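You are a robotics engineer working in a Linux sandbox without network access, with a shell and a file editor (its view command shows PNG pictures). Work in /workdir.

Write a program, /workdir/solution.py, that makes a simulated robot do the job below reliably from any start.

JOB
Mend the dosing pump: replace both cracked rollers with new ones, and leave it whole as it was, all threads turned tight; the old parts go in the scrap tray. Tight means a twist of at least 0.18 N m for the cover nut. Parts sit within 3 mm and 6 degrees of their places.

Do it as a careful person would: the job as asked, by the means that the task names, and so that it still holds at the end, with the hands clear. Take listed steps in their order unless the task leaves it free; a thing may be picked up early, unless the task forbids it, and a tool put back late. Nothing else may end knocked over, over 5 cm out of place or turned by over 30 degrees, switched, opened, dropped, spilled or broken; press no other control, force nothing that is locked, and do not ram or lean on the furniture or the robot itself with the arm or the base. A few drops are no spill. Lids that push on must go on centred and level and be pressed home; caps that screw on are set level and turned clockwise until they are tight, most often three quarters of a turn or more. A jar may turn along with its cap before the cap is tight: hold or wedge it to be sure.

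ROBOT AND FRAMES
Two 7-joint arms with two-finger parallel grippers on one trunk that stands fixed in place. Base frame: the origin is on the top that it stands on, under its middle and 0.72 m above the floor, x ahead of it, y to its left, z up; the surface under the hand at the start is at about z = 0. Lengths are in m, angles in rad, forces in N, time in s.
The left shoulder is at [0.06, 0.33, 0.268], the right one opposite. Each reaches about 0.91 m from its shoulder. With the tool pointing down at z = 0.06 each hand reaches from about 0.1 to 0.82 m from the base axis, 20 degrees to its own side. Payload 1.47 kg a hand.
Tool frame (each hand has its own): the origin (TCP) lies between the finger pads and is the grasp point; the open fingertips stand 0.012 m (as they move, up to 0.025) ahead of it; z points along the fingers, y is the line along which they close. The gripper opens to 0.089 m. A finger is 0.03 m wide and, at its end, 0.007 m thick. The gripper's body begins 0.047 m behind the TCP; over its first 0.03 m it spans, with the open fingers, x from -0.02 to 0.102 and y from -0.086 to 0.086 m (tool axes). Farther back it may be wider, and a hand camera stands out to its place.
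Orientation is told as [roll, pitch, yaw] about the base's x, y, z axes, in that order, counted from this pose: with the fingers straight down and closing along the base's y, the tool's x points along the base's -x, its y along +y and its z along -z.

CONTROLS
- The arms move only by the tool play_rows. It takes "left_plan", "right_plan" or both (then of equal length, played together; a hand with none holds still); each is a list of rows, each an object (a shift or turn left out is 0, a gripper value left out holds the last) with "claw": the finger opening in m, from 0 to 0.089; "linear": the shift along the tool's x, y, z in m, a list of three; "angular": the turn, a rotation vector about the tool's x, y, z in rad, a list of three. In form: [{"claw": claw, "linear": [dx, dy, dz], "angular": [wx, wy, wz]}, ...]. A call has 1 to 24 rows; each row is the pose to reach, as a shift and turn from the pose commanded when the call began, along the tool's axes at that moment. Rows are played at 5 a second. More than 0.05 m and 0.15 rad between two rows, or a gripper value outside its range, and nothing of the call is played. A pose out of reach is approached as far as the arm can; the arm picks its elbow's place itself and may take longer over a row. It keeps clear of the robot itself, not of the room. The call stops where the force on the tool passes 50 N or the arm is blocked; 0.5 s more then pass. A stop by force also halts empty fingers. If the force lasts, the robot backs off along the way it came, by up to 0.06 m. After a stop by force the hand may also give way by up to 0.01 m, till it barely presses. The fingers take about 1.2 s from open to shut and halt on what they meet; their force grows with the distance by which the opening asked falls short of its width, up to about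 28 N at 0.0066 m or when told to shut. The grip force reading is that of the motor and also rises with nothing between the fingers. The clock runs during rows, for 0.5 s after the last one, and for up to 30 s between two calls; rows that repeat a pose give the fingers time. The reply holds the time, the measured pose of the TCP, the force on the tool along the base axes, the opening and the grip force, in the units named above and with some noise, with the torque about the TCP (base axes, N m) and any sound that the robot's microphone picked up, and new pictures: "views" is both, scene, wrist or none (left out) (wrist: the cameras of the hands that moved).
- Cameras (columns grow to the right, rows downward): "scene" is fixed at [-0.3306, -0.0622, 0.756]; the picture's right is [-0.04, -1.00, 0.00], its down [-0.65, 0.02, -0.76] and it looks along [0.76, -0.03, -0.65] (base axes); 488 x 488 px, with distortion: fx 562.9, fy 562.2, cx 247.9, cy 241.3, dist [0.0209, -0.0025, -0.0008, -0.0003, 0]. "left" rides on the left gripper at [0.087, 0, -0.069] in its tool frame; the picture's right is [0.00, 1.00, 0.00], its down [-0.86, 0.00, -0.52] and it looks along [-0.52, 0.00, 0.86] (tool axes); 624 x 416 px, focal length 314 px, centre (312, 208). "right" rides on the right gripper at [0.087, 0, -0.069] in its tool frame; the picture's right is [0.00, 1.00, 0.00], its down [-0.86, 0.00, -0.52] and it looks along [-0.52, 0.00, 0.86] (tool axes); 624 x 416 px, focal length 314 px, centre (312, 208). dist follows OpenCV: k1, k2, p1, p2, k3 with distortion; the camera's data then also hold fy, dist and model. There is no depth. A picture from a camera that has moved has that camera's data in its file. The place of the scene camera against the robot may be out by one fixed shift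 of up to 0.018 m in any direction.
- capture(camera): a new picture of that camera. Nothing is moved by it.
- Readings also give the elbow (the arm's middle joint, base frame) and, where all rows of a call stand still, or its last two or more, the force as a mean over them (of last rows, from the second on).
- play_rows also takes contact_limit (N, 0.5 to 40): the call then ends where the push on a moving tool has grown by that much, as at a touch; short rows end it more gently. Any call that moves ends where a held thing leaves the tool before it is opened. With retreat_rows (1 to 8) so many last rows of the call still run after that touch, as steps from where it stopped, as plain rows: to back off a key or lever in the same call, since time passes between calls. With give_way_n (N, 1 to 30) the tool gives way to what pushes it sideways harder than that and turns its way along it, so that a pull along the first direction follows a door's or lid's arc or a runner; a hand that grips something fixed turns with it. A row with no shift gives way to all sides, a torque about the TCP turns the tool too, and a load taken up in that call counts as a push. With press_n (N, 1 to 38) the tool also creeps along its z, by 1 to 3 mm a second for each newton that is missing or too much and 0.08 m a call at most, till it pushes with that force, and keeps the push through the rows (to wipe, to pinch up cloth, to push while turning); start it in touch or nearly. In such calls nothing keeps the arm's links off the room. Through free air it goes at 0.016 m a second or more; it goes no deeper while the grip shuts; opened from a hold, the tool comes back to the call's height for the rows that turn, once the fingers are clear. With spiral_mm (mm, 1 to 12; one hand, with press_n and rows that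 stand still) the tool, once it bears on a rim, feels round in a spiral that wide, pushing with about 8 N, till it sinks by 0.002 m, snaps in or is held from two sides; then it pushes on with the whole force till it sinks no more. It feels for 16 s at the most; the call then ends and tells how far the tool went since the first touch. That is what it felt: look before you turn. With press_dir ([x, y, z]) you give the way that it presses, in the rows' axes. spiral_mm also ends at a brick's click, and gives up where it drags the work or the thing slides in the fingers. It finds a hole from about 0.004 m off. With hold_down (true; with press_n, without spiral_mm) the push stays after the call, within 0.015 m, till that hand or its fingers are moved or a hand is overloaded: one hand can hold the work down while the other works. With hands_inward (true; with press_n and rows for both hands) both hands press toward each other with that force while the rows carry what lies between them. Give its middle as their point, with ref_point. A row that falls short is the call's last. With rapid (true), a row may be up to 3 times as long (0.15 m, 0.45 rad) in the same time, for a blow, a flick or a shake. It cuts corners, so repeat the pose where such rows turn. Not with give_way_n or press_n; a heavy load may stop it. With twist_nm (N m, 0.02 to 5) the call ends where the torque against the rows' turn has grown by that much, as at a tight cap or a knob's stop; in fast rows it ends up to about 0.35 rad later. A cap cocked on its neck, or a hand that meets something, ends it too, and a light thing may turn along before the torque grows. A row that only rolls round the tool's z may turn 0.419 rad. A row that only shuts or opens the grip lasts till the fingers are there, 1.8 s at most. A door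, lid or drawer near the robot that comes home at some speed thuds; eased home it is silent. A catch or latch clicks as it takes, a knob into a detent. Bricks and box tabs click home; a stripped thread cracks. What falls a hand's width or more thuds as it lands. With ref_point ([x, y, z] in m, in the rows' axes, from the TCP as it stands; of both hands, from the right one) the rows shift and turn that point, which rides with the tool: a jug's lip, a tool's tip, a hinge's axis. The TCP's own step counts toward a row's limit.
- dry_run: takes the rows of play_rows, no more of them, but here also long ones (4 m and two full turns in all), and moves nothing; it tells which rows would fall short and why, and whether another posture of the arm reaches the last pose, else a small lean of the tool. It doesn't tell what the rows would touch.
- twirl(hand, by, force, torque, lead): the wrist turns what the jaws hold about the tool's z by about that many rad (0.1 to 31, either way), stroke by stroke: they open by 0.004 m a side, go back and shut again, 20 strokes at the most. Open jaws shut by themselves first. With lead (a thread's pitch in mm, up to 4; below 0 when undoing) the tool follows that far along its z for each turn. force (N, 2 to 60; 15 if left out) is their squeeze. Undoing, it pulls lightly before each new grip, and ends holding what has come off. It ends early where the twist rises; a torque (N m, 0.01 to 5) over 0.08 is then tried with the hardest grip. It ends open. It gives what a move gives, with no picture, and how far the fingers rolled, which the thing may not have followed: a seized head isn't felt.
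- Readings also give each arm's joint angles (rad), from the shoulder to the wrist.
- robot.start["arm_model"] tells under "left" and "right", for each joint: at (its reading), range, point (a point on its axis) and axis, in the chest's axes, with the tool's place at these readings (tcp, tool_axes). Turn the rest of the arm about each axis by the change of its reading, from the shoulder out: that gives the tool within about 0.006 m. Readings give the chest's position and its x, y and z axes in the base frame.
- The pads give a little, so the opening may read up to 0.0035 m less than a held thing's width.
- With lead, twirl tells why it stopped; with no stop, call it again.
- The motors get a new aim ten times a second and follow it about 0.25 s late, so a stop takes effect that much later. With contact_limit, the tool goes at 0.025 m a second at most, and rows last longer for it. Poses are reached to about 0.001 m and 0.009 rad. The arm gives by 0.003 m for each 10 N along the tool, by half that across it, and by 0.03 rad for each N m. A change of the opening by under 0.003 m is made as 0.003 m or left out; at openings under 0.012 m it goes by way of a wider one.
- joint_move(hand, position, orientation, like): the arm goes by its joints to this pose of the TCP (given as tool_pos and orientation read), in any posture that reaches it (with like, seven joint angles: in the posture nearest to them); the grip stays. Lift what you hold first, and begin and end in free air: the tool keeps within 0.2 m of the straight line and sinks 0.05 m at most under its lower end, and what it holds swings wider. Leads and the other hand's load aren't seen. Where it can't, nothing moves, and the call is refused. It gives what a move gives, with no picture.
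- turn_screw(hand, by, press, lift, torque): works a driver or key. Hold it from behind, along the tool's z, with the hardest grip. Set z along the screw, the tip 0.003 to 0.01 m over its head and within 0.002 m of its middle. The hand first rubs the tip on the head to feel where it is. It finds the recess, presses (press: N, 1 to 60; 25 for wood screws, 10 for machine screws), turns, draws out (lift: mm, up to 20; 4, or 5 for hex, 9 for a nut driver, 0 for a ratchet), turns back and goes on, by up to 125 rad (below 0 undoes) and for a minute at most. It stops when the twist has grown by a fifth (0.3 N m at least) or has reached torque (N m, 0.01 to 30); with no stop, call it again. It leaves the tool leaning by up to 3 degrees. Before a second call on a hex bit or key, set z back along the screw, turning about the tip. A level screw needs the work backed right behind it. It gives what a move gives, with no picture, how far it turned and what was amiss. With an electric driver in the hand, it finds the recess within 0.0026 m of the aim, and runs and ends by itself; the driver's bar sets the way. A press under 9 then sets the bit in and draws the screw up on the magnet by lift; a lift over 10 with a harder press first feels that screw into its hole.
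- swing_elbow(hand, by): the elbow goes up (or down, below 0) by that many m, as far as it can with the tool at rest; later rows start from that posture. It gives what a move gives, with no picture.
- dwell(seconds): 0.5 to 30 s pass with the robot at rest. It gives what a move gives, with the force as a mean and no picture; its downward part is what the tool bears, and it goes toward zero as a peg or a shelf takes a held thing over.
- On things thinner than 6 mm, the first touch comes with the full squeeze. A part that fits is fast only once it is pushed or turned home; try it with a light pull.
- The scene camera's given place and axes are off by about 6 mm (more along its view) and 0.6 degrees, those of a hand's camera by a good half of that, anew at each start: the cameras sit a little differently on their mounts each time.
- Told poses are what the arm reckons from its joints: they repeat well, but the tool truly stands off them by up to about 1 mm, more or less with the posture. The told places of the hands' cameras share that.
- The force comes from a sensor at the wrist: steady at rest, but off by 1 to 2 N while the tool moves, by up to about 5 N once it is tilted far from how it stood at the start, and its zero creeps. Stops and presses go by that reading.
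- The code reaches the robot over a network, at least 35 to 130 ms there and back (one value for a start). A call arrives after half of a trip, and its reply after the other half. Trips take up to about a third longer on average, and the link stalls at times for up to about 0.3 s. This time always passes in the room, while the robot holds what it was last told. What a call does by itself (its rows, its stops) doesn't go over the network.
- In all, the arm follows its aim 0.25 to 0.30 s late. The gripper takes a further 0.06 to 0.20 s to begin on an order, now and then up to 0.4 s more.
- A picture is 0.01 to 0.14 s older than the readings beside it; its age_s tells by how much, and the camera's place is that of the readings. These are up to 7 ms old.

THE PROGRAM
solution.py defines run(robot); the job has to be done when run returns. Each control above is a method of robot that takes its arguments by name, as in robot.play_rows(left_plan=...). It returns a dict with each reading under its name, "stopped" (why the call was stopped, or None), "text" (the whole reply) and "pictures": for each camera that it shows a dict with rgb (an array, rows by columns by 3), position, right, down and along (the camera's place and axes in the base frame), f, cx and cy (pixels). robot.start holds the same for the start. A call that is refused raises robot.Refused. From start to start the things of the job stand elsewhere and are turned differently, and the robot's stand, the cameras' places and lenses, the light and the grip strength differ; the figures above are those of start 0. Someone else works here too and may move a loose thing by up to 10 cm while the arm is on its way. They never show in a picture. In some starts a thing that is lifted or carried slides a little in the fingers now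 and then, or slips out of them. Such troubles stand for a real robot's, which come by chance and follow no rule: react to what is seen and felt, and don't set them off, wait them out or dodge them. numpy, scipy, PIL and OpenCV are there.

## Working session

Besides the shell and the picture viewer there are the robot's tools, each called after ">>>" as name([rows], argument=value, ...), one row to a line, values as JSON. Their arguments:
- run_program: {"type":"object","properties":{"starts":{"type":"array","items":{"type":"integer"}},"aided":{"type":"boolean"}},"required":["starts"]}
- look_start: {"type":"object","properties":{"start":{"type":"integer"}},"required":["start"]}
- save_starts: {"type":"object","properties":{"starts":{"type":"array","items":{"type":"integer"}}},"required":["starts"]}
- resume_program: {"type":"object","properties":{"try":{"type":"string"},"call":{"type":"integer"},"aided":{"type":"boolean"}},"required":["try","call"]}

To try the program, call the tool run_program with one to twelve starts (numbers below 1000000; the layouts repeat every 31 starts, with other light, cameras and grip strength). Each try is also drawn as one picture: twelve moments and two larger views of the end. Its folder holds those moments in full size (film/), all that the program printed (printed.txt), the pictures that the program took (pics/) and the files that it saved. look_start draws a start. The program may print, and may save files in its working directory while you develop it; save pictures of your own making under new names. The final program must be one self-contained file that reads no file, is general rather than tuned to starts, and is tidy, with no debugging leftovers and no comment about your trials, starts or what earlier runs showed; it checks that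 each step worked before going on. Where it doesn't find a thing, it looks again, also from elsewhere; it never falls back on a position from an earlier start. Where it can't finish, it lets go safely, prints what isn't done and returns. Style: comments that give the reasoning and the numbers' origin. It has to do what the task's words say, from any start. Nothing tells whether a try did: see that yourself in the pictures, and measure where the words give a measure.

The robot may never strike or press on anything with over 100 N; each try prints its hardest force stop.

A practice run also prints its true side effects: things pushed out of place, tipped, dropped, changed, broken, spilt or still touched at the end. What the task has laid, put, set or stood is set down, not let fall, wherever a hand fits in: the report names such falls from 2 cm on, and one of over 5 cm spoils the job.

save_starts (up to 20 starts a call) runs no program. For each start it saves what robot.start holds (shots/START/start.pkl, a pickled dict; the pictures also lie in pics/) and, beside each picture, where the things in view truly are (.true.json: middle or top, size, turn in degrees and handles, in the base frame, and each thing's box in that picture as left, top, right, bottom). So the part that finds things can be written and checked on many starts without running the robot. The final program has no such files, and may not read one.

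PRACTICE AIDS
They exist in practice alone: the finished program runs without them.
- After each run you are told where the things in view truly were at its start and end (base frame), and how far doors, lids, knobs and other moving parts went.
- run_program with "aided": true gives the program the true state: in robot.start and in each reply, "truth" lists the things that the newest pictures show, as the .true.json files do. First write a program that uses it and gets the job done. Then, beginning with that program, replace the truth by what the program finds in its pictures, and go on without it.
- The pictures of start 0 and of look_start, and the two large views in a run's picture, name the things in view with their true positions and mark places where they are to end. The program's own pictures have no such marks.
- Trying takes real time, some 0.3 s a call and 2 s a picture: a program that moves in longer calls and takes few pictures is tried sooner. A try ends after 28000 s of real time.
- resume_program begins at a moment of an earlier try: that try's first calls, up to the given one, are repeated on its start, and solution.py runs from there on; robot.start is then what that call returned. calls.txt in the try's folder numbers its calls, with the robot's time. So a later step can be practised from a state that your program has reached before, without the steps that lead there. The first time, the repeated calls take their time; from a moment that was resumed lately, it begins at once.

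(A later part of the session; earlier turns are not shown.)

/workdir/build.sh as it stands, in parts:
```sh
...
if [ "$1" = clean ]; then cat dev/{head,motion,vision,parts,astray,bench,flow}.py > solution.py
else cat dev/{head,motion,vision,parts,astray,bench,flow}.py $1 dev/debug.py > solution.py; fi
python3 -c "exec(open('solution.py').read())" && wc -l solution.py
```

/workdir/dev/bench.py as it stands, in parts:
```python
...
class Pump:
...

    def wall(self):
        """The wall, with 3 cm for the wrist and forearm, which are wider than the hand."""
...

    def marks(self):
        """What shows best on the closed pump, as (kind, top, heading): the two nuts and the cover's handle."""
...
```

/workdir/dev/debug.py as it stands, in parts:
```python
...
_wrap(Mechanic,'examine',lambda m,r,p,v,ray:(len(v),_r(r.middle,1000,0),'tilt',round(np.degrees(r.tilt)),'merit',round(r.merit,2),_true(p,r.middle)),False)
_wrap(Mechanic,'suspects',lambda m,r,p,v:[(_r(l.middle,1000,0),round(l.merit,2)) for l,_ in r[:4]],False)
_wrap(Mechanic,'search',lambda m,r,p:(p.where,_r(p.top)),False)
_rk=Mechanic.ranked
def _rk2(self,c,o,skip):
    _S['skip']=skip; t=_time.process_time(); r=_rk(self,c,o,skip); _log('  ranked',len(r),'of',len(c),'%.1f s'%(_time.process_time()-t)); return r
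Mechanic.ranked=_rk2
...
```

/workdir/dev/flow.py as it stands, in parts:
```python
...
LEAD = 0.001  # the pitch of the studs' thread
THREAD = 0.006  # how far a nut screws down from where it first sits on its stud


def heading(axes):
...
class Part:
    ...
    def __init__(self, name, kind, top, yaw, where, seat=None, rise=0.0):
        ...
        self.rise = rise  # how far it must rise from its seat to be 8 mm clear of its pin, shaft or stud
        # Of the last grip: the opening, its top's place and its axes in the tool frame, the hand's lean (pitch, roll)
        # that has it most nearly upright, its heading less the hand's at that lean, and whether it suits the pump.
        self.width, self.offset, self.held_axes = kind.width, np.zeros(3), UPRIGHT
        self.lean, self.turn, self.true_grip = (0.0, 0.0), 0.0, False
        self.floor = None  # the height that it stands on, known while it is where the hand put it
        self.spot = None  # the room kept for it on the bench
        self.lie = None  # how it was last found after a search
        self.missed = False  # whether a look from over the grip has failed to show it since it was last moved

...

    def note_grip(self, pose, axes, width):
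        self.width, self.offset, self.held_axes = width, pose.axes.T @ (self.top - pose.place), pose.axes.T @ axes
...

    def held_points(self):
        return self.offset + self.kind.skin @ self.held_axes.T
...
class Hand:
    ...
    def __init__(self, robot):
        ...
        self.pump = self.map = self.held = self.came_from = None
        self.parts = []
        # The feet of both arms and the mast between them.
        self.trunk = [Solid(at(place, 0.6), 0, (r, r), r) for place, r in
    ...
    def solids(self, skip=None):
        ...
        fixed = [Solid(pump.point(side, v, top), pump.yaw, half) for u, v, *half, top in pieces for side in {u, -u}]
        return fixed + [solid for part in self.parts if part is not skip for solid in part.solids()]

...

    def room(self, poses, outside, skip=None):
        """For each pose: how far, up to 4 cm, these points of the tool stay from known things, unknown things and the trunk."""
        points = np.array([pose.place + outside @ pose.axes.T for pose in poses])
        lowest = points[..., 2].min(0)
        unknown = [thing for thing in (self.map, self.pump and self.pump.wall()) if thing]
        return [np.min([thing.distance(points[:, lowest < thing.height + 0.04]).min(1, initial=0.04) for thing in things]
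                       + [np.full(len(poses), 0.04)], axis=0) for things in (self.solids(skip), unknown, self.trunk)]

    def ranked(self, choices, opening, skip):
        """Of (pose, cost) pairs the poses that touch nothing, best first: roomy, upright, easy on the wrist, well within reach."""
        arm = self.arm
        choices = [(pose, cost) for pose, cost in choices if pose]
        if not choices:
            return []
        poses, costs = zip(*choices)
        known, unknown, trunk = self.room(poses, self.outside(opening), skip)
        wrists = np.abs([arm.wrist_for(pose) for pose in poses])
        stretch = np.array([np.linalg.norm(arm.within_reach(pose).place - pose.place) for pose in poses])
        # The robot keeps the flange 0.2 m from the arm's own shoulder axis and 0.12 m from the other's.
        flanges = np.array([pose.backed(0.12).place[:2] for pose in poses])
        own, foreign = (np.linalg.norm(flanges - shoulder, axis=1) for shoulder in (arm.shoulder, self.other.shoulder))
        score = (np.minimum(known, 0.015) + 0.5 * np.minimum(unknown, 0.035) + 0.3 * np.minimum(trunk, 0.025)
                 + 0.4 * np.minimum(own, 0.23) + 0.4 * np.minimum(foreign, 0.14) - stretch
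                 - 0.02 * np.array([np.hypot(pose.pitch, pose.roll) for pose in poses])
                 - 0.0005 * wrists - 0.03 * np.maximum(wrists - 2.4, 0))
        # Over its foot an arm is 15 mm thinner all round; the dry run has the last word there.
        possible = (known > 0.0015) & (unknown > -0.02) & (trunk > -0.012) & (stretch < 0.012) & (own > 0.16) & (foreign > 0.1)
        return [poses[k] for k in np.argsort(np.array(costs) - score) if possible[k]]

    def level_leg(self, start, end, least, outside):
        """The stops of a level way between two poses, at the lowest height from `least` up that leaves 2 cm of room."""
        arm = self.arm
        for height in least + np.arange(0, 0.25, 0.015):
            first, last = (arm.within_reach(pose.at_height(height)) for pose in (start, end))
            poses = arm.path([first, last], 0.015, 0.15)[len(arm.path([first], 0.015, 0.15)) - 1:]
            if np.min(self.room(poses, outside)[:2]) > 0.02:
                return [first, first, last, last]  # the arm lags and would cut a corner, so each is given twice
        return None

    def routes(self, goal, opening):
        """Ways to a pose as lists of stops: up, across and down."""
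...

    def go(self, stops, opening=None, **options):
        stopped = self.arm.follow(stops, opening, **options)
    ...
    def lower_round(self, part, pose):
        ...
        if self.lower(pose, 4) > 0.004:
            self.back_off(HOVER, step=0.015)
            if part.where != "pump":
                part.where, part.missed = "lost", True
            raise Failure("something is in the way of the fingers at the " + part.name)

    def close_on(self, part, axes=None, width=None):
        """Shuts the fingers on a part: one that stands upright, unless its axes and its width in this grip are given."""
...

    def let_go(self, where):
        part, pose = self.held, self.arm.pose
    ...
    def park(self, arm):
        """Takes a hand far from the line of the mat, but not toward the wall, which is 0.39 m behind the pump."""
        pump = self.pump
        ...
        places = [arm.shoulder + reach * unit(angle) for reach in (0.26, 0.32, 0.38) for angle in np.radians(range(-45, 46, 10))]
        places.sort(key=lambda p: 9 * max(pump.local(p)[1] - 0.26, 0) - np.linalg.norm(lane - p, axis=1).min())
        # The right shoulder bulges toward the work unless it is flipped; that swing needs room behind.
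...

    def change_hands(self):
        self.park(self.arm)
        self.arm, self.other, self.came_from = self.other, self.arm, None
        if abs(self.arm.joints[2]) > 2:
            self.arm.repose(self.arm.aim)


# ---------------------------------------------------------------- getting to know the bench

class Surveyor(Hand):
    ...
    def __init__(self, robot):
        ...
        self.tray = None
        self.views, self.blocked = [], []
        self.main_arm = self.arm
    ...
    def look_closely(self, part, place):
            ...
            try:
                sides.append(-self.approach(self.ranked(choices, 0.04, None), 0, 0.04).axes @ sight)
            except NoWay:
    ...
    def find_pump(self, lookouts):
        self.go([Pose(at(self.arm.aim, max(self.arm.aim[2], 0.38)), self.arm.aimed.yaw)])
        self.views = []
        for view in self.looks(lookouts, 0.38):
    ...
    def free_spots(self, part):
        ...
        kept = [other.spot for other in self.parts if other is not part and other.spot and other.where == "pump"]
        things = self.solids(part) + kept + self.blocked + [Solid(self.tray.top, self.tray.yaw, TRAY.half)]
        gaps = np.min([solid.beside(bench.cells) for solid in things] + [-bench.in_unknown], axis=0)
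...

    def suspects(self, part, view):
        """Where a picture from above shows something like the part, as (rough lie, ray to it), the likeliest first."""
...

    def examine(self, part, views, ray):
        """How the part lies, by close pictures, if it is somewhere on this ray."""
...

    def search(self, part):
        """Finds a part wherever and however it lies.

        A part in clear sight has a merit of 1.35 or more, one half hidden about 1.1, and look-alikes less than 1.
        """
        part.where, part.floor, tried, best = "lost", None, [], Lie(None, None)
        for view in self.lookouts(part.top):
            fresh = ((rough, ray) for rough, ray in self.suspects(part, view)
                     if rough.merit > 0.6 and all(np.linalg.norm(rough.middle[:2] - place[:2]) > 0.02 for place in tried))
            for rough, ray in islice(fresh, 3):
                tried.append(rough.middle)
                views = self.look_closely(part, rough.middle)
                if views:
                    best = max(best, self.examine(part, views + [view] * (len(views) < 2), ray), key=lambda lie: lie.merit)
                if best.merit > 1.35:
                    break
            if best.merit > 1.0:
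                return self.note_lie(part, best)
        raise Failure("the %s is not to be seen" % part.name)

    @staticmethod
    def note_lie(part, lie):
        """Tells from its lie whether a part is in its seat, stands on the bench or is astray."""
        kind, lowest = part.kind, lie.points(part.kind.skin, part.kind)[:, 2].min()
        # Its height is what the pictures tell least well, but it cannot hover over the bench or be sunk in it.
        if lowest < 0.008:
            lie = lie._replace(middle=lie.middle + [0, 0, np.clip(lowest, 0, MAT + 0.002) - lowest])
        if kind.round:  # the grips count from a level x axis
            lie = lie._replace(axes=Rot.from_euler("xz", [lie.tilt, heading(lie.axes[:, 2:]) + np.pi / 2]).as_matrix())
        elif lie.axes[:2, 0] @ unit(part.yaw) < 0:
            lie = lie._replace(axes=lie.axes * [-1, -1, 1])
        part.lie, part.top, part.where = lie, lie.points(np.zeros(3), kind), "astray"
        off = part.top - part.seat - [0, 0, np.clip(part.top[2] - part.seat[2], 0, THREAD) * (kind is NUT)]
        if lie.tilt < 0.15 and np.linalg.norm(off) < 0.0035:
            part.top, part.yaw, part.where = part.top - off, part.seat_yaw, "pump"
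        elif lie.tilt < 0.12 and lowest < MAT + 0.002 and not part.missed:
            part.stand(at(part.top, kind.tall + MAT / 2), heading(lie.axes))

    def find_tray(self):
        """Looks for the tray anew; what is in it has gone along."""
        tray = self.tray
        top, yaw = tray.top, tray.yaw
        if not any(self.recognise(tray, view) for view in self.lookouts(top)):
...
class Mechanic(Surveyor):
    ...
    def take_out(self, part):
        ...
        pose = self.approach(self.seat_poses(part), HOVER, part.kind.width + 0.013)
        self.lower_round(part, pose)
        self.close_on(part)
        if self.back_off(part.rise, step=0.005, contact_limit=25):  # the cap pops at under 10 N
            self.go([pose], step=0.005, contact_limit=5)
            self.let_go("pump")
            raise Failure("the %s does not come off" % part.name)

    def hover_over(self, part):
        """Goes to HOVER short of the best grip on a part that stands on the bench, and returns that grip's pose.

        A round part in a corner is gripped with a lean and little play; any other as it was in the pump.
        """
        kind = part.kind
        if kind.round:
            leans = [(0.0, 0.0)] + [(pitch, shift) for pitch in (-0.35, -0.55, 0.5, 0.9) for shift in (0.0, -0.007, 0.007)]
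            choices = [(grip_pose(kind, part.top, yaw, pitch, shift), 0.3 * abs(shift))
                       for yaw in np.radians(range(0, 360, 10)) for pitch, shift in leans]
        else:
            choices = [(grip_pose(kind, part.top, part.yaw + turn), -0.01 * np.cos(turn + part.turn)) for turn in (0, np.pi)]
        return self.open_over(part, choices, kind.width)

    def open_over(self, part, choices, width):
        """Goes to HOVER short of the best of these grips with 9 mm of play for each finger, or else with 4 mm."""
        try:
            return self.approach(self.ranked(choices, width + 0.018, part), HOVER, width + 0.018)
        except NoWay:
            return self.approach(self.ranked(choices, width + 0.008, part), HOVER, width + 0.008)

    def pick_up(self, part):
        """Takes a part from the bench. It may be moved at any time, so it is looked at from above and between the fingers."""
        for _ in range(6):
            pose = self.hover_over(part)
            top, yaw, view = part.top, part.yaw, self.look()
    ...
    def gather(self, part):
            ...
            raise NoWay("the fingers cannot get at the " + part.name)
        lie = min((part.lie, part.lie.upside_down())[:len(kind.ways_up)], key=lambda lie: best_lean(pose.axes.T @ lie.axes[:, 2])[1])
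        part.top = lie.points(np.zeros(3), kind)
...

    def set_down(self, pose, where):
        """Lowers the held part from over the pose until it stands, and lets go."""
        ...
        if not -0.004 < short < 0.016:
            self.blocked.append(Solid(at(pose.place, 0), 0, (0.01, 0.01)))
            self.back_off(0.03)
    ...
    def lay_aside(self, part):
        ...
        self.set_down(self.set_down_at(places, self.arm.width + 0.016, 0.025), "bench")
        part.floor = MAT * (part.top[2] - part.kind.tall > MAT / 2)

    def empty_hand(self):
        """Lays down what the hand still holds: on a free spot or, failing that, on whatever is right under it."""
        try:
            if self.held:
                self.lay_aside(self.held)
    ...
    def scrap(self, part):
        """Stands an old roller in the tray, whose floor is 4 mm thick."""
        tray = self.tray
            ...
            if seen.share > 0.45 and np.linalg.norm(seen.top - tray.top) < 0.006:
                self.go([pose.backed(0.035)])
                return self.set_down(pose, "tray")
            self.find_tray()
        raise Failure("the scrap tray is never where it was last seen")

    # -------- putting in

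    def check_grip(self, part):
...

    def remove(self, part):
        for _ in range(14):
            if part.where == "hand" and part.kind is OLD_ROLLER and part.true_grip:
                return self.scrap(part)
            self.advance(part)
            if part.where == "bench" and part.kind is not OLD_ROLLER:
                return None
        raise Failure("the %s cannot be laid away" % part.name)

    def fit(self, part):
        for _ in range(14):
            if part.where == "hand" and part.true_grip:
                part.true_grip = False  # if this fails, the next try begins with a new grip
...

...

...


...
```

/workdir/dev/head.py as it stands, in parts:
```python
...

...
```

```bash
cd /workdir && cp -r dev dev_028 && python3 - <<'EOF'
from ed import *
M,B,F='dev/motion.py','dev/bench.py','dev/flow.py'
between(M,'    def mend_posture(self):','    def repose(','''    def mend_posture(self, drift=0.7):
        """Over many moves the elbow drifts sideways and down; up, it is clear of the room and the wrist keeps its range."""
        try:
            if abs(self.joints[2]) > 2:  # it has been parked flipped
                self.repose(self.aim)
            elif self.joints[3] < 0.45:  # the elbow is stretched at 0.4 rad, and beyond that it bends the wrong way
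                self.repose(self.aim - at(0.08 * unit(self.bearing(self.aim)), 0))
            elif abs(self.joints[2]) > drift:
                self.reply = self.robot.swing_elbow(hand=self.side, by=0.15)
                self.forget_aim()
        except self.robot.Refused:
            pass  # the posture stays, and each move is tried dry before it is made

''')
between(B,'    def wall(self):','    def marks(self):','''    def from_wall(self, points):
        return self.WALL - self.local(points)[..., 1]

    def owns(self, place):
        """Whether a place lies on the pump's own stretch of the bench; on either side of it lie other jobs' things."""
        u, v = self.local(place)
        return -0.65 < u < 0.25 and abs(v) < self.WALL

''')
sub(F,'''THREAD = 0.006  # how far a nut screws down from where it first sits on its stud
''','''THREAD = 0.006  # how far a nut screws down from where it first sits on its stud
HUB = np.array([0.27, 0.0, 0.3])  # in front of the trunk either hand has room to turn
''')
sub(F,'''        self.lie = None  # how it was last found after a search
''','''        self.lie, self.in_vain = None, []  # how a search last found it, and where the fingers then did not
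''')
between(F,'    def note_grip(self, pose, axes, width):','    def held_points(self):','''    @property
    def place(self):
        return self.lie.middle if self.where == "astray" else self.top

    def lose(self):
        """Neither camera nor fingers have found it where it was thought to be."""
        if self.where == "astray":
            self.in_vain.append(self.lie.middle)
        self.where, self.missed = "lost", True

    def note_grip(self, pose, width):
        kind, axes = self.kind, turned(self.yaw)
        if self.where == "astray":  # of two like ends the top is the one that the hand can better turn upward
            lies = (self.lie, self.lie.upside_down())[:len(kind.ways_up)]
            lie = min(lies, key=lambda lie: best_lean(pose.axes.T @ lie.axes[:, 2])[1])
            self.top, axes = lie.points(np.zeros(3), kind), lie.axes
        self.width, self.offset, self.held_axes = width, pose.axes.T @ (self.top - pose.place), pose.axes.T @ axes
        self.offset[1] = self.held_axes[1, 2] * kind.height / 2  # the jaws centre it
        self.lean = (0.0, 0.0) if kind is OLD_ROLLER else best_lean(self.held_axes[:, 2])[0]  # scrap need not stand
        self.turn = heading(Pose(None, 0.0, *self.lean).axes @ self.held_axes)
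        self.true_grip = self.where != "astray" and np.hypot(*self.lean) < 0.1
        self.where, self.in_vain = "hand", []

''')
sub(F,'''        self.parts = []
        # The feet''','''        self.parts, self.felt = [], []  # the latter: solids for what the hand has met unforeseen
        # The feet''')
sub(F,"return fixed + [solid for part","return fixed + self.felt + [solid for part")
between(F,'    def room(self, poses','    def go(self','''    def room(self, poses, outside, skip=None):
        """For each pose: how far, up to 4 cm, these points of the tool stay from known things, unknown things and the trunk."""
        points = np.array([pose.place + outside @ pose.axes.T for pose in poses])
        lowest = points[..., 2].min(0)
        return [np.min([thing.distance(points[:, lowest < thing.height + 0.04]).min(1, initial=0.04) for thing in things]
                       + [np.full(len(poses), 0.04)], axis=0)
                for things in (self.solids(skip), [self.map] if self.map else [], self.trunk)]

    def ranked(self, choices, opening, part=None, least=0.0015):
        """Of (pose, cost) pairs at a part the poses that touch nothing: first the roomy, upright and easy to reach."""
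        arm = self.arm
        choices = [(pose, cost) for pose, cost in choices if pose]
        if not choices:
            return []
        poses, costs = zip(*choices)
        known, unknown, trunk = self.room(poses, self.outside(opening), part)
        wrists = np.abs([arm.wrist_for(pose) for pose in poses])
        stretch = np.array([np.linalg.norm(arm.within_reach(pose).place - pose.place) for pose in poses])
        # The robot keeps the flange 0.2 m from the arm's own shoulder axis and 0.12 m from the other's.
        flanges = np.array([pose.backed(0.12).place[:2] for pose in poses])
        own, foreign = (np.linalg.norm(flanges - shoulder, axis=1) for shoulder in (arm.shoulder, self.other.shoulder))
        score = (np.minimum(known, 0.015) + 0.5 * np.minimum(unknown, 0.035) + 0.3 * np.minimum(trunk, 0.025)
                 + np.minimum(trunk, 0.008) + 0.4 * np.minimum(own, 0.23) + 0.4 * np.minimum(foreign, 0.14) - stretch
                 - 0.02 * np.array([np.hypot(pose.pitch, pose.roll) for pose in poses])
                 - 0.0005 * wrists - 0.03 * np.maximum(wrists - 2.4, 0))
        # The map errs on the safe side by 2 cm, and by more where a part is seen to lie in what it takes for a thing.
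        slack = 0.02 - (min(self.map.distance(at(part.place, 0)), 0) if part and part is not self.held else 0)
        # Wrist and camera stand out 0.11 m from the fingers' line. The dry run has the last word near the trunk.
        wall = self.pump.from_wall(np.array([[pose.place, pose.backed(0.25).place] for pose in poses])).min(1)
        possible = ((known > least) & (unknown > -slack) & (trunk > -0.008) & (wall > 0.11)
                    & (stretch < 0.012) & (own > 0.16) & (foreign > 0.1))
        return [poses[k] for k in np.argsort(np.array(costs) - score) if possible[k]]

    def level_leg(self, start, end, least, outside):
        """The stops of a level way between two poses, at the lowest height from `least` up that leaves 2 cm of room."""
        arm = self.arm
        for height in least + np.arange(0, 0.4, 0.015):
            first, last = (arm.within_reach(pose.at_height(height)) for pose in (start, end))
            poses = arm.path([first, last], 0.015, 0.15)[len(arm.path([first], 0.015, 0.15)) - 1:]
            if np.min(self.room(poses, outside)[:2]) > 0.02:
                return [first, first, last, last]  # the arm lags and would cut a corner, so each is given twice
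        return None

    def routes(self, goal, opening):
        """Ways to a pose as lists of stops: up, across and down."""
        arm, here = self.arm, self.arm.aimed
        outside = self.outside(max(opening, arm.width))[::3]
        wrists = (np.clip(arm.wrist, -WRIST_END, WRIST_END), arm.wrist_for(goal))
        # A way round leads farther from the trunk, where the hand has room to turn; out of a corner it leads back as it came.
        middle = (here.place + goal.place) / 2
        detours = [[], [arm.with_wrist(middle + [0.07, 0, 0], np.mean(wrists))], [here.moved_to(HUB), goal.moved_to(HUB)]]
        detours += [[self.came_from]] if self.came_from else []
        detours += [[arm.with_wrist(place, wrist) for wrist in wrists] for place in (HUB, middle + [0.14, 0, 0])]
        for detour in detours:
            if self.pump and any(self.pump.from_wall(pose.place) < 0.15 for pose in detour):
                continue
            ends, least = [here] + detour + [goal], [here.place[2]] + [0.06] * len(detour) + [goal.place[2]]
            legs = [self.level_leg(ends[k], ends[k + 1], max(least[k:k + 2]), outside) for k in range(len(ends) - 1)]
            if all(legs):
                yield sum(legs, []) + [goal]

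    def find_way(self, poses, back, opening):
        trials = 0
        for pose in poses[:15] + poses[15::1 + len(poses) // 40]:  # the best are much alike, so a sample of the rest follows
            for stops in self.routes(pose.backed(back), opening or 0):
                trials += 1
                all_the_way, gets_there = self.arm.trial(stops + [pose])
                if all_the_way:
                    try:
                        if self.go(stops, opening):
                            raise Failure("the %s arm was stopped on its way" % self.arm.side)
                    except NoWay:  # the dry run passed by a hair; the next pose gets its ways from here
                        break
                    if np.linalg.norm(stops[-4].place - stops[-3].place) > 0.05:
                        self.came_from = stops[-4]
                    return pose
                if not gets_there:
                    break
            if trials > 80:
                break
        raise NoWay("the %s arm has no way there" % self.arm.side)

    def approach(self, poses, back, opening=None):
        """Goes to `back` short of the first of these poses that the arm can get to, and returns that pose."""
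        arm = self.arm
        if poses:
            arm.mend_posture()
        try:
            return self.find_way(poses, back, opening)
        except NoWay:
            if not poses or abs(arm.joints[2]) < 0.4:
                raise
        # In a corner the elbow has no room to rise. In the open it has, and with the elbow up more can be reached.
        self.find_way([arm.with_wrist(HUB, wrist) for wrist in (0, 1.5, -1.5)], 0, opening)
        arm.mend_posture(0)
        return self.find_way(poses, back, opening)

    def withdraw(self):
        """Takes the hand up, clear of the work."""
        arm = self.arm
        self.approach([arm.within_reach(arm.aimed.at_height(max(arm.aim[2], HUB[2]))), arm.with_wrist(HUB, 0)], 0)

''')
sub(F,'''                part.where, part.missed = "lost", True
            raise Failure("something is in the way''','''                part.lose()
            raise Failure("something is in the way''')
between(F,'    def close_on(self','    def let_go(','''    def close_on(self, part, width=None):
        width = width or part.kind.width
        closed = self.arm.grip(0)
        if abs(closed - width) > 0.0035:  # the pads give by that much
            self.arm.grip(max(closed, width) + 0.012)
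            self.back_off(HOVER, step=0.015)
            part.lose()
            raise Failure("the fingers closed to %.1f mm, which is not the %s" % (closed * 1000, part.name))
        part.note_grip(self.arm.pose, width)
        self.held = part

''')
sub(F,"places.sort(key=lambda p: 9 * max(pump.local(p)[1] - 0.26, 0) -","places.sort(key=lambda p: 9 * max(0.13 - pump.from_wall(p), 0) -")
sub(F,"but not toward the wall, which is 0.39 m behind the pump.","but not toward the wall.")
between(F,'    def change_hands(self):','# ---------------------------------------------------------------- getting to know','''    def change_hands(self):
        with suppress(NoWay):
            self.withdraw()
        self.park(self.arm)
        self.arm, self.other, self.came_from = self.other, self.arm, None
        self.arm.mend_posture()


''')
sub('dev/head.py',"import re\n","import re\nfrom contextlib import suppress\n")
sub(F,"self.views, self.blocked = [], []","self.views = []")
sub(F,"things = self.solids(part) + kept + self.blocked + [","things = self.solids(part) + kept + [")
sub(F,'''        arm = self.arm
        away = np.array([max(place[0], 0.23), place[1]]) - arm.shoulder
''','''        arm, pump = self.arm, self.pump
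        if pump and pump.from_wall(place) < 0.2:  # the leaning wrist needs that much
            place = pump.point(pump.local(place)[0], Pump.WALL - 0.2, 0)
        away = np.array([max(place[0], 0.23), place[1]]) - arm.shoulder
''')
sub(F,"self.ranked(choices, 0.04, None)","self.ranked(choices, 0.04, least=0.012)")
between(F,'    def suspects(self','    def examine(self','''    @staticmethod
    def doubt(part, place):
        """What speaks against a find, in merit: few things get farther than 15 cm, and the fingers may have been there."""
        return (2 * max(np.linalg.norm(place[:2] - part.top[:2]) - 0.15, 0)
                + 0.3 * sum(np.linalg.norm(place - other) < 0.02 for other in part.in_vain))

    def suspects(self, part, view):
        """Where a picture from above shows something like the part, as (merit, place, ray to it), the likeliest first."""
        kind, examination, found = part.kind, Examination([view], part.kind), []
        twins = [other.top for other in self.parts if other is not part and other.kind is kind and other.solids()]
        standing = [view.project(seen.top) for seen in self.loose([view], kind, part)]
        for pixel in standing + list(peaks(patches(view, kind, view.place[2] - 0.04), 0.2)[:60]):
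            ray = view.on_plane(pixel, np.arange(0.17, 0.004, -0.001)[:, None])  # nothing rests higher than a perched cover
            place = self.resting(part, ray, np.eye(3)).middle
            if (place[2] < ray[0, 2] and self.pump.owns(place) and np.linalg.norm(place - view.place) < 0.6
                    and self.map.look_up(self.map.in_clutter, place) < 0.03
                    and all(np.linalg.norm(place[:2] - top[:2]) > 1.2 * kind.radius for top in twins)):
                starts = [self.resting(part, ray, axes) for axes in attitudes(kind)]
                found.append((examination.best(starts, 4 if kind.round else 8).merit - self.doubt(part, place), place, ray))
        return sorted(found, key=lambda suspect: -suspect[0])

''')
between(F,'    def search(self, part):','    @staticmethod\n    def note_lie','''    def search(self, part):
        """Finds a part wherever and however it lies.

        A part in clear sight has a merit of 1.35 or more, one half hidden about 1.1, and look-alikes mostly less than 1.
        So a doubtful find counts only when a few more pictures have shown nothing better.
        """
        part.where, part.floor, tried, best = "lost", None, [], Lie(None, None)
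        for count, view in enumerate(self.lookouts(part.top)):
            fresh = ((place, ray) for merit, place, ray in self.suspects(part, view)
                     if merit > max(best.merit - 0.3, 0.7) and all(np.linalg.norm(place - other) > 0.02 for other in tried))
            for place, ray in islice(fresh, 3):
                views = self.look_closely(part, place)
                tried += [place] * bool(views)
                lie = self.examine(part, views + [view] * (len(views) < 2), ray)
                merit = lie.merit - self.doubt(part, lie.middle) - (0 if views else 0.6)  # one picture flatters
                best = max(best, lie._replace(merit=merit), key=lambda lie: lie.merit)
                if best.merit > 1.3:
                    break
            if best.merit > max(1.3 - 0.1 * count, 1.0):
                break
        if best.merit < 0.85:
            raise Failure("the %s is not to be seen" % part.name)
        self.note_lie(part, best)

''')
sub(F,'''        part.lie, part.top, part.where = lie, lie.points(np.zeros(3), kind), "astray"
        off = part.top - part.seat - [0, 0, np.clip(part.top[2] - part.seat[2], 0, THREAD) * (kind is NUT)]
        if lie.tilt < 0.15 and np.linalg.norm(off) < 0.0035:
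            part.top, part.yaw, part.where = part.top - off, part.seat_yaw, "pump"
        elif lie.tilt < 0.12 and lowest < MAT + 0.002 and not part.missed:
            part.stand(at(part.top, kind.tall + MAT / 2), heading(lie.axes))
''','''        part.lie, part.where, top = lie, "astray", lie.points(np.zeros(3), kind)
        off = top - part.seat - [0, 0, np.clip(top[2] - part.seat[2], 0, THREAD) * (kind is NUT)]
        askew = 0 if kind.round else abs(np.sin(heading(lie.axes) - part.seat_yaw))
        if lie.tilt < 0.15 and np.linalg.norm(off) < 0.0035 and askew < 0.15:
            part.top, part.yaw, part.where = top - off, part.seat_yaw, "pump"
        elif lie.tilt < 0.12 and lowest < MAT + 0.002 and not part.missed:
            part.stand(at(top, kind.tall + MAT / 2), heading(lie.axes))
''')
sub(F,'''                part.where, part.missed = "lost", True
                return
''','''                break
''')
sub(F,'''                self.back_off(HOVER, step=0.015)
        part.where, part.missed = "lost", True
''','''                self.back_off(HOVER, step=0.015)
        part.lose()
''')
between(F,'''        lie = min((part.lie, part.lie.upside_down())''','    def set_down(self','''        self.lower_round(part, pose)
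        self.close_on(part, width)
        if self.go([pose.moved_to(pose.place + [0, 0, part.rise])], step=0.005, contact_limit=15):
            self.go([pose], step=0.005, contact_limit=5)
            self.let_go("lost")
            raise Failure("the %s is stuck" % part.name)

    def fetch(self, part):
        """Has the other hand bring a part that the working hand cannot get at."""
        self.change_hands()
        try:
            for _ in range(4):
                if part.where in ("bench", "astray", "lost"):
                    self.next_step(part)(part)
        finally:
            self.empty_hand()
            self.change_hands()

    def next_step(self, part):
        """The step from wherever the part is toward having it in the fingers or, from there, upright on the bench."""
        return {"pump": self.unscrew if part.kind is NUT else self.take_out, "bench": self.pick_up, "astray": self.gather,
                "lost": self.search, "hand": self.lay_aside}[part.where]

    def advance(self, part):
        try:
            self.next_step(part)(part)
        except NoWay:
            if part.where not in ("bench", "astray"):
                raise
            self.fetch(part)

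''')
sub(F,"        kind = part.kind\n        for width, choices in any_grips(kind, part.lie):","        for width, choices in any_grips(part.kind, part.lie):")
sub(F,"self.blocked.append(Solid(at(pose.place, 0), 0, (0.01, 0.01)))","self.felt.append(Solid(at(pose.place, max(short, 0.01)), 0, (0.015, 0.015)))")
sub(F,'''        part.floor = MAT * (part.top[2] - part.kind.tall > MAT / 2)
''','''        part.floor = MAT * (part.top[2] - part.kind.tall > MAT / 2)
        if not part.true_grip:  # it stands as it happens to, and if it has been turned far it may have toppled
            part.top[2], part.floor = part.kind.tall + MAT / 2, None
            if part.held_axes[2, 2] > -0.8 or (part.lie and part.lie.tilt > 0.5):
                part.where = "lost"
''')
between(F,'    def remove(self, part):','    def fit(self','''    def remove(self, part):
        for _ in range(14):
            self.advance(part)
            if part.where == "bench":
                return
        raise Failure("the %s cannot be laid away" % part.name)

    def discard(self, part):
        for _ in range(14):
            if part.where == "hand":
                return self.scrap(part)
            try:
                self.advance(part)
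            except NoWay:  # one that has fallen into a corner of the tray may as well stay there
                if not self.in_tray(part):
                    raise
                part.top, part.where = at(part.place, 0.031), "tray"
                return None
        raise Failure("the %s cannot be gripped" % part.name)

''')
sub(F,'''        return ([(self.remove, part) for part in self.nuts + [self.cover, self.cap, self.bar] + self.old_rollers]
''','''        return ([(self.remove, part) for part in self.nuts + [self.cover, self.cap, self.bar]]
                + [(self.discard, part) for part in self.old_rollers]
''')
between(F,'    def leave(self):','def run(robot)','''    def leave(self):
        self.empty_hand()
        self.withdraw()


''')
sub(F,'''                self.go([pose.backed(0.035)])
                return self.set_down(pose, "tray")
''','''                self.go([pose.backed(0.035)])
                self.set_down(pose, "tray")
                return self.check_scrapped(part)
''')
sub(F,'''    # -------- putting in
''','''    def in_tray(self, part):
        tray = self.tray
        return Solid(tray.top, tray.yaw, TRAY.half).beside(part.place) < 0 and part.place[2] < tray.top[2] + 0.005

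    def check_scrapped(self, part):
        """Makes sure, if need be from other sides, that the roller has stayed in the tray."""
        if not self.shows(part, part.top, part.yaw):
            self.search(part)
            if not self.in_tray(part):
                raise Failure("the %s is not in the scrap tray" % part.name)
            part.top, part.where = at(part.place, 0.031), "tray"

    # -------- putting in
''')
sub(F,'"""Stands an old roller in the tray','"""Sets an old roller down in the tray')
D='dev/debug.py'
sub(D,"[(_r(l.middle,1000,0),round(l.merit,2)) for l,_ in r[:4]]","[(_r(l,1000,0),round(q,2)) for q,l,_ in r[:4]]")
sub(D,"lambda m,r,p:(p.where,_r(p.top)),False)","lambda m,r,p:(p.where,_r(p.place)),False)")
sub(D,"def _rk2(self,c,o,skip):\n    _S['skip']=skip; t=_time.process_time(); r=_rk(self,c,o,skip);","def _rk2(self,c,o,skip=None,**k):\n    _S['skip']=skip; t=_time.process_time(); r=_rk(self,c,o,skip,**k);")
EOF
grep -n "true_grip" dev/flow.py; ./build.sh dev/lim.py
```

```text
28:        self.lean, self.turn, self.true_grip = (0.0, 0.0), 0.0, False
59:        self.true_grip = self.where != "astray" and np.hypot(*self.lean) < 0.1
684:                        part.true_grip = False
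763:        if not part.true_grip:  # it stands as it happens to, and if it has been turned far it may have toppled
950:            if part.where == "hand" and part.true_grip:
951:                part.true_grip = False  # if this fails, the next try begins with a new grip
2035 solution.py
```

```bash
cd /workdir && python3 - <<'EOF'
from ed import *
F='dev/flow.py'
sub(F,'''        if not part.true_grip:  # it stands as it happens to, and if it has been turned far it may have toppled
            part.top[2], part.floor = part.kind.tall + MAT / 2, None
            if part.held_axes[2, 2] > -0.8 or (part.lie and part.lie.tilt > 0.5):
                part.where = "lost"
''','''        if not part.true_grip:  # its place in the fingers told no height
            part.top[2], part.floor = part.kind.tall + MAT / 2, None
        if part.overturned:  # stood up, it may have toppled again or be upside down
            part.where = "lost"
''')
sub(F,'''        self.where, self.in_vain = "hand", []
''','''        self.where, self.in_vain, self.overturned = "hand", [], axes[2, 2] < np.cos(0.5)
''')
between(F,"        # Of the last grip: the opening","        self.floor = None  # the height",'''        # Of the last grip: the opening, its top's place and its axes in the tool frame, the hand's lean (pitch, roll)
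        # that has it most nearly upright, its heading less the hand's at that lean, whether the grip suits the pump,
        # and whether the part lay overturned before.
        self.width, self.offset, self.held_axes = kind.width, np.zeros(3), UPRIGHT
        self.lean, self.turn, self.true_grip, self.overturned = (0.0, 0.0), 0.0, False, False
''')
EOF
cat > dev/drop.py <<'EOF'
GUARD_N,GUARD_S=1300,1700
def DROP(part,n,rnd): return n<=2 and rnd.random()<0.2
EOF
./build.sh dev/drop.py
```

```text
2037 solution.py
```

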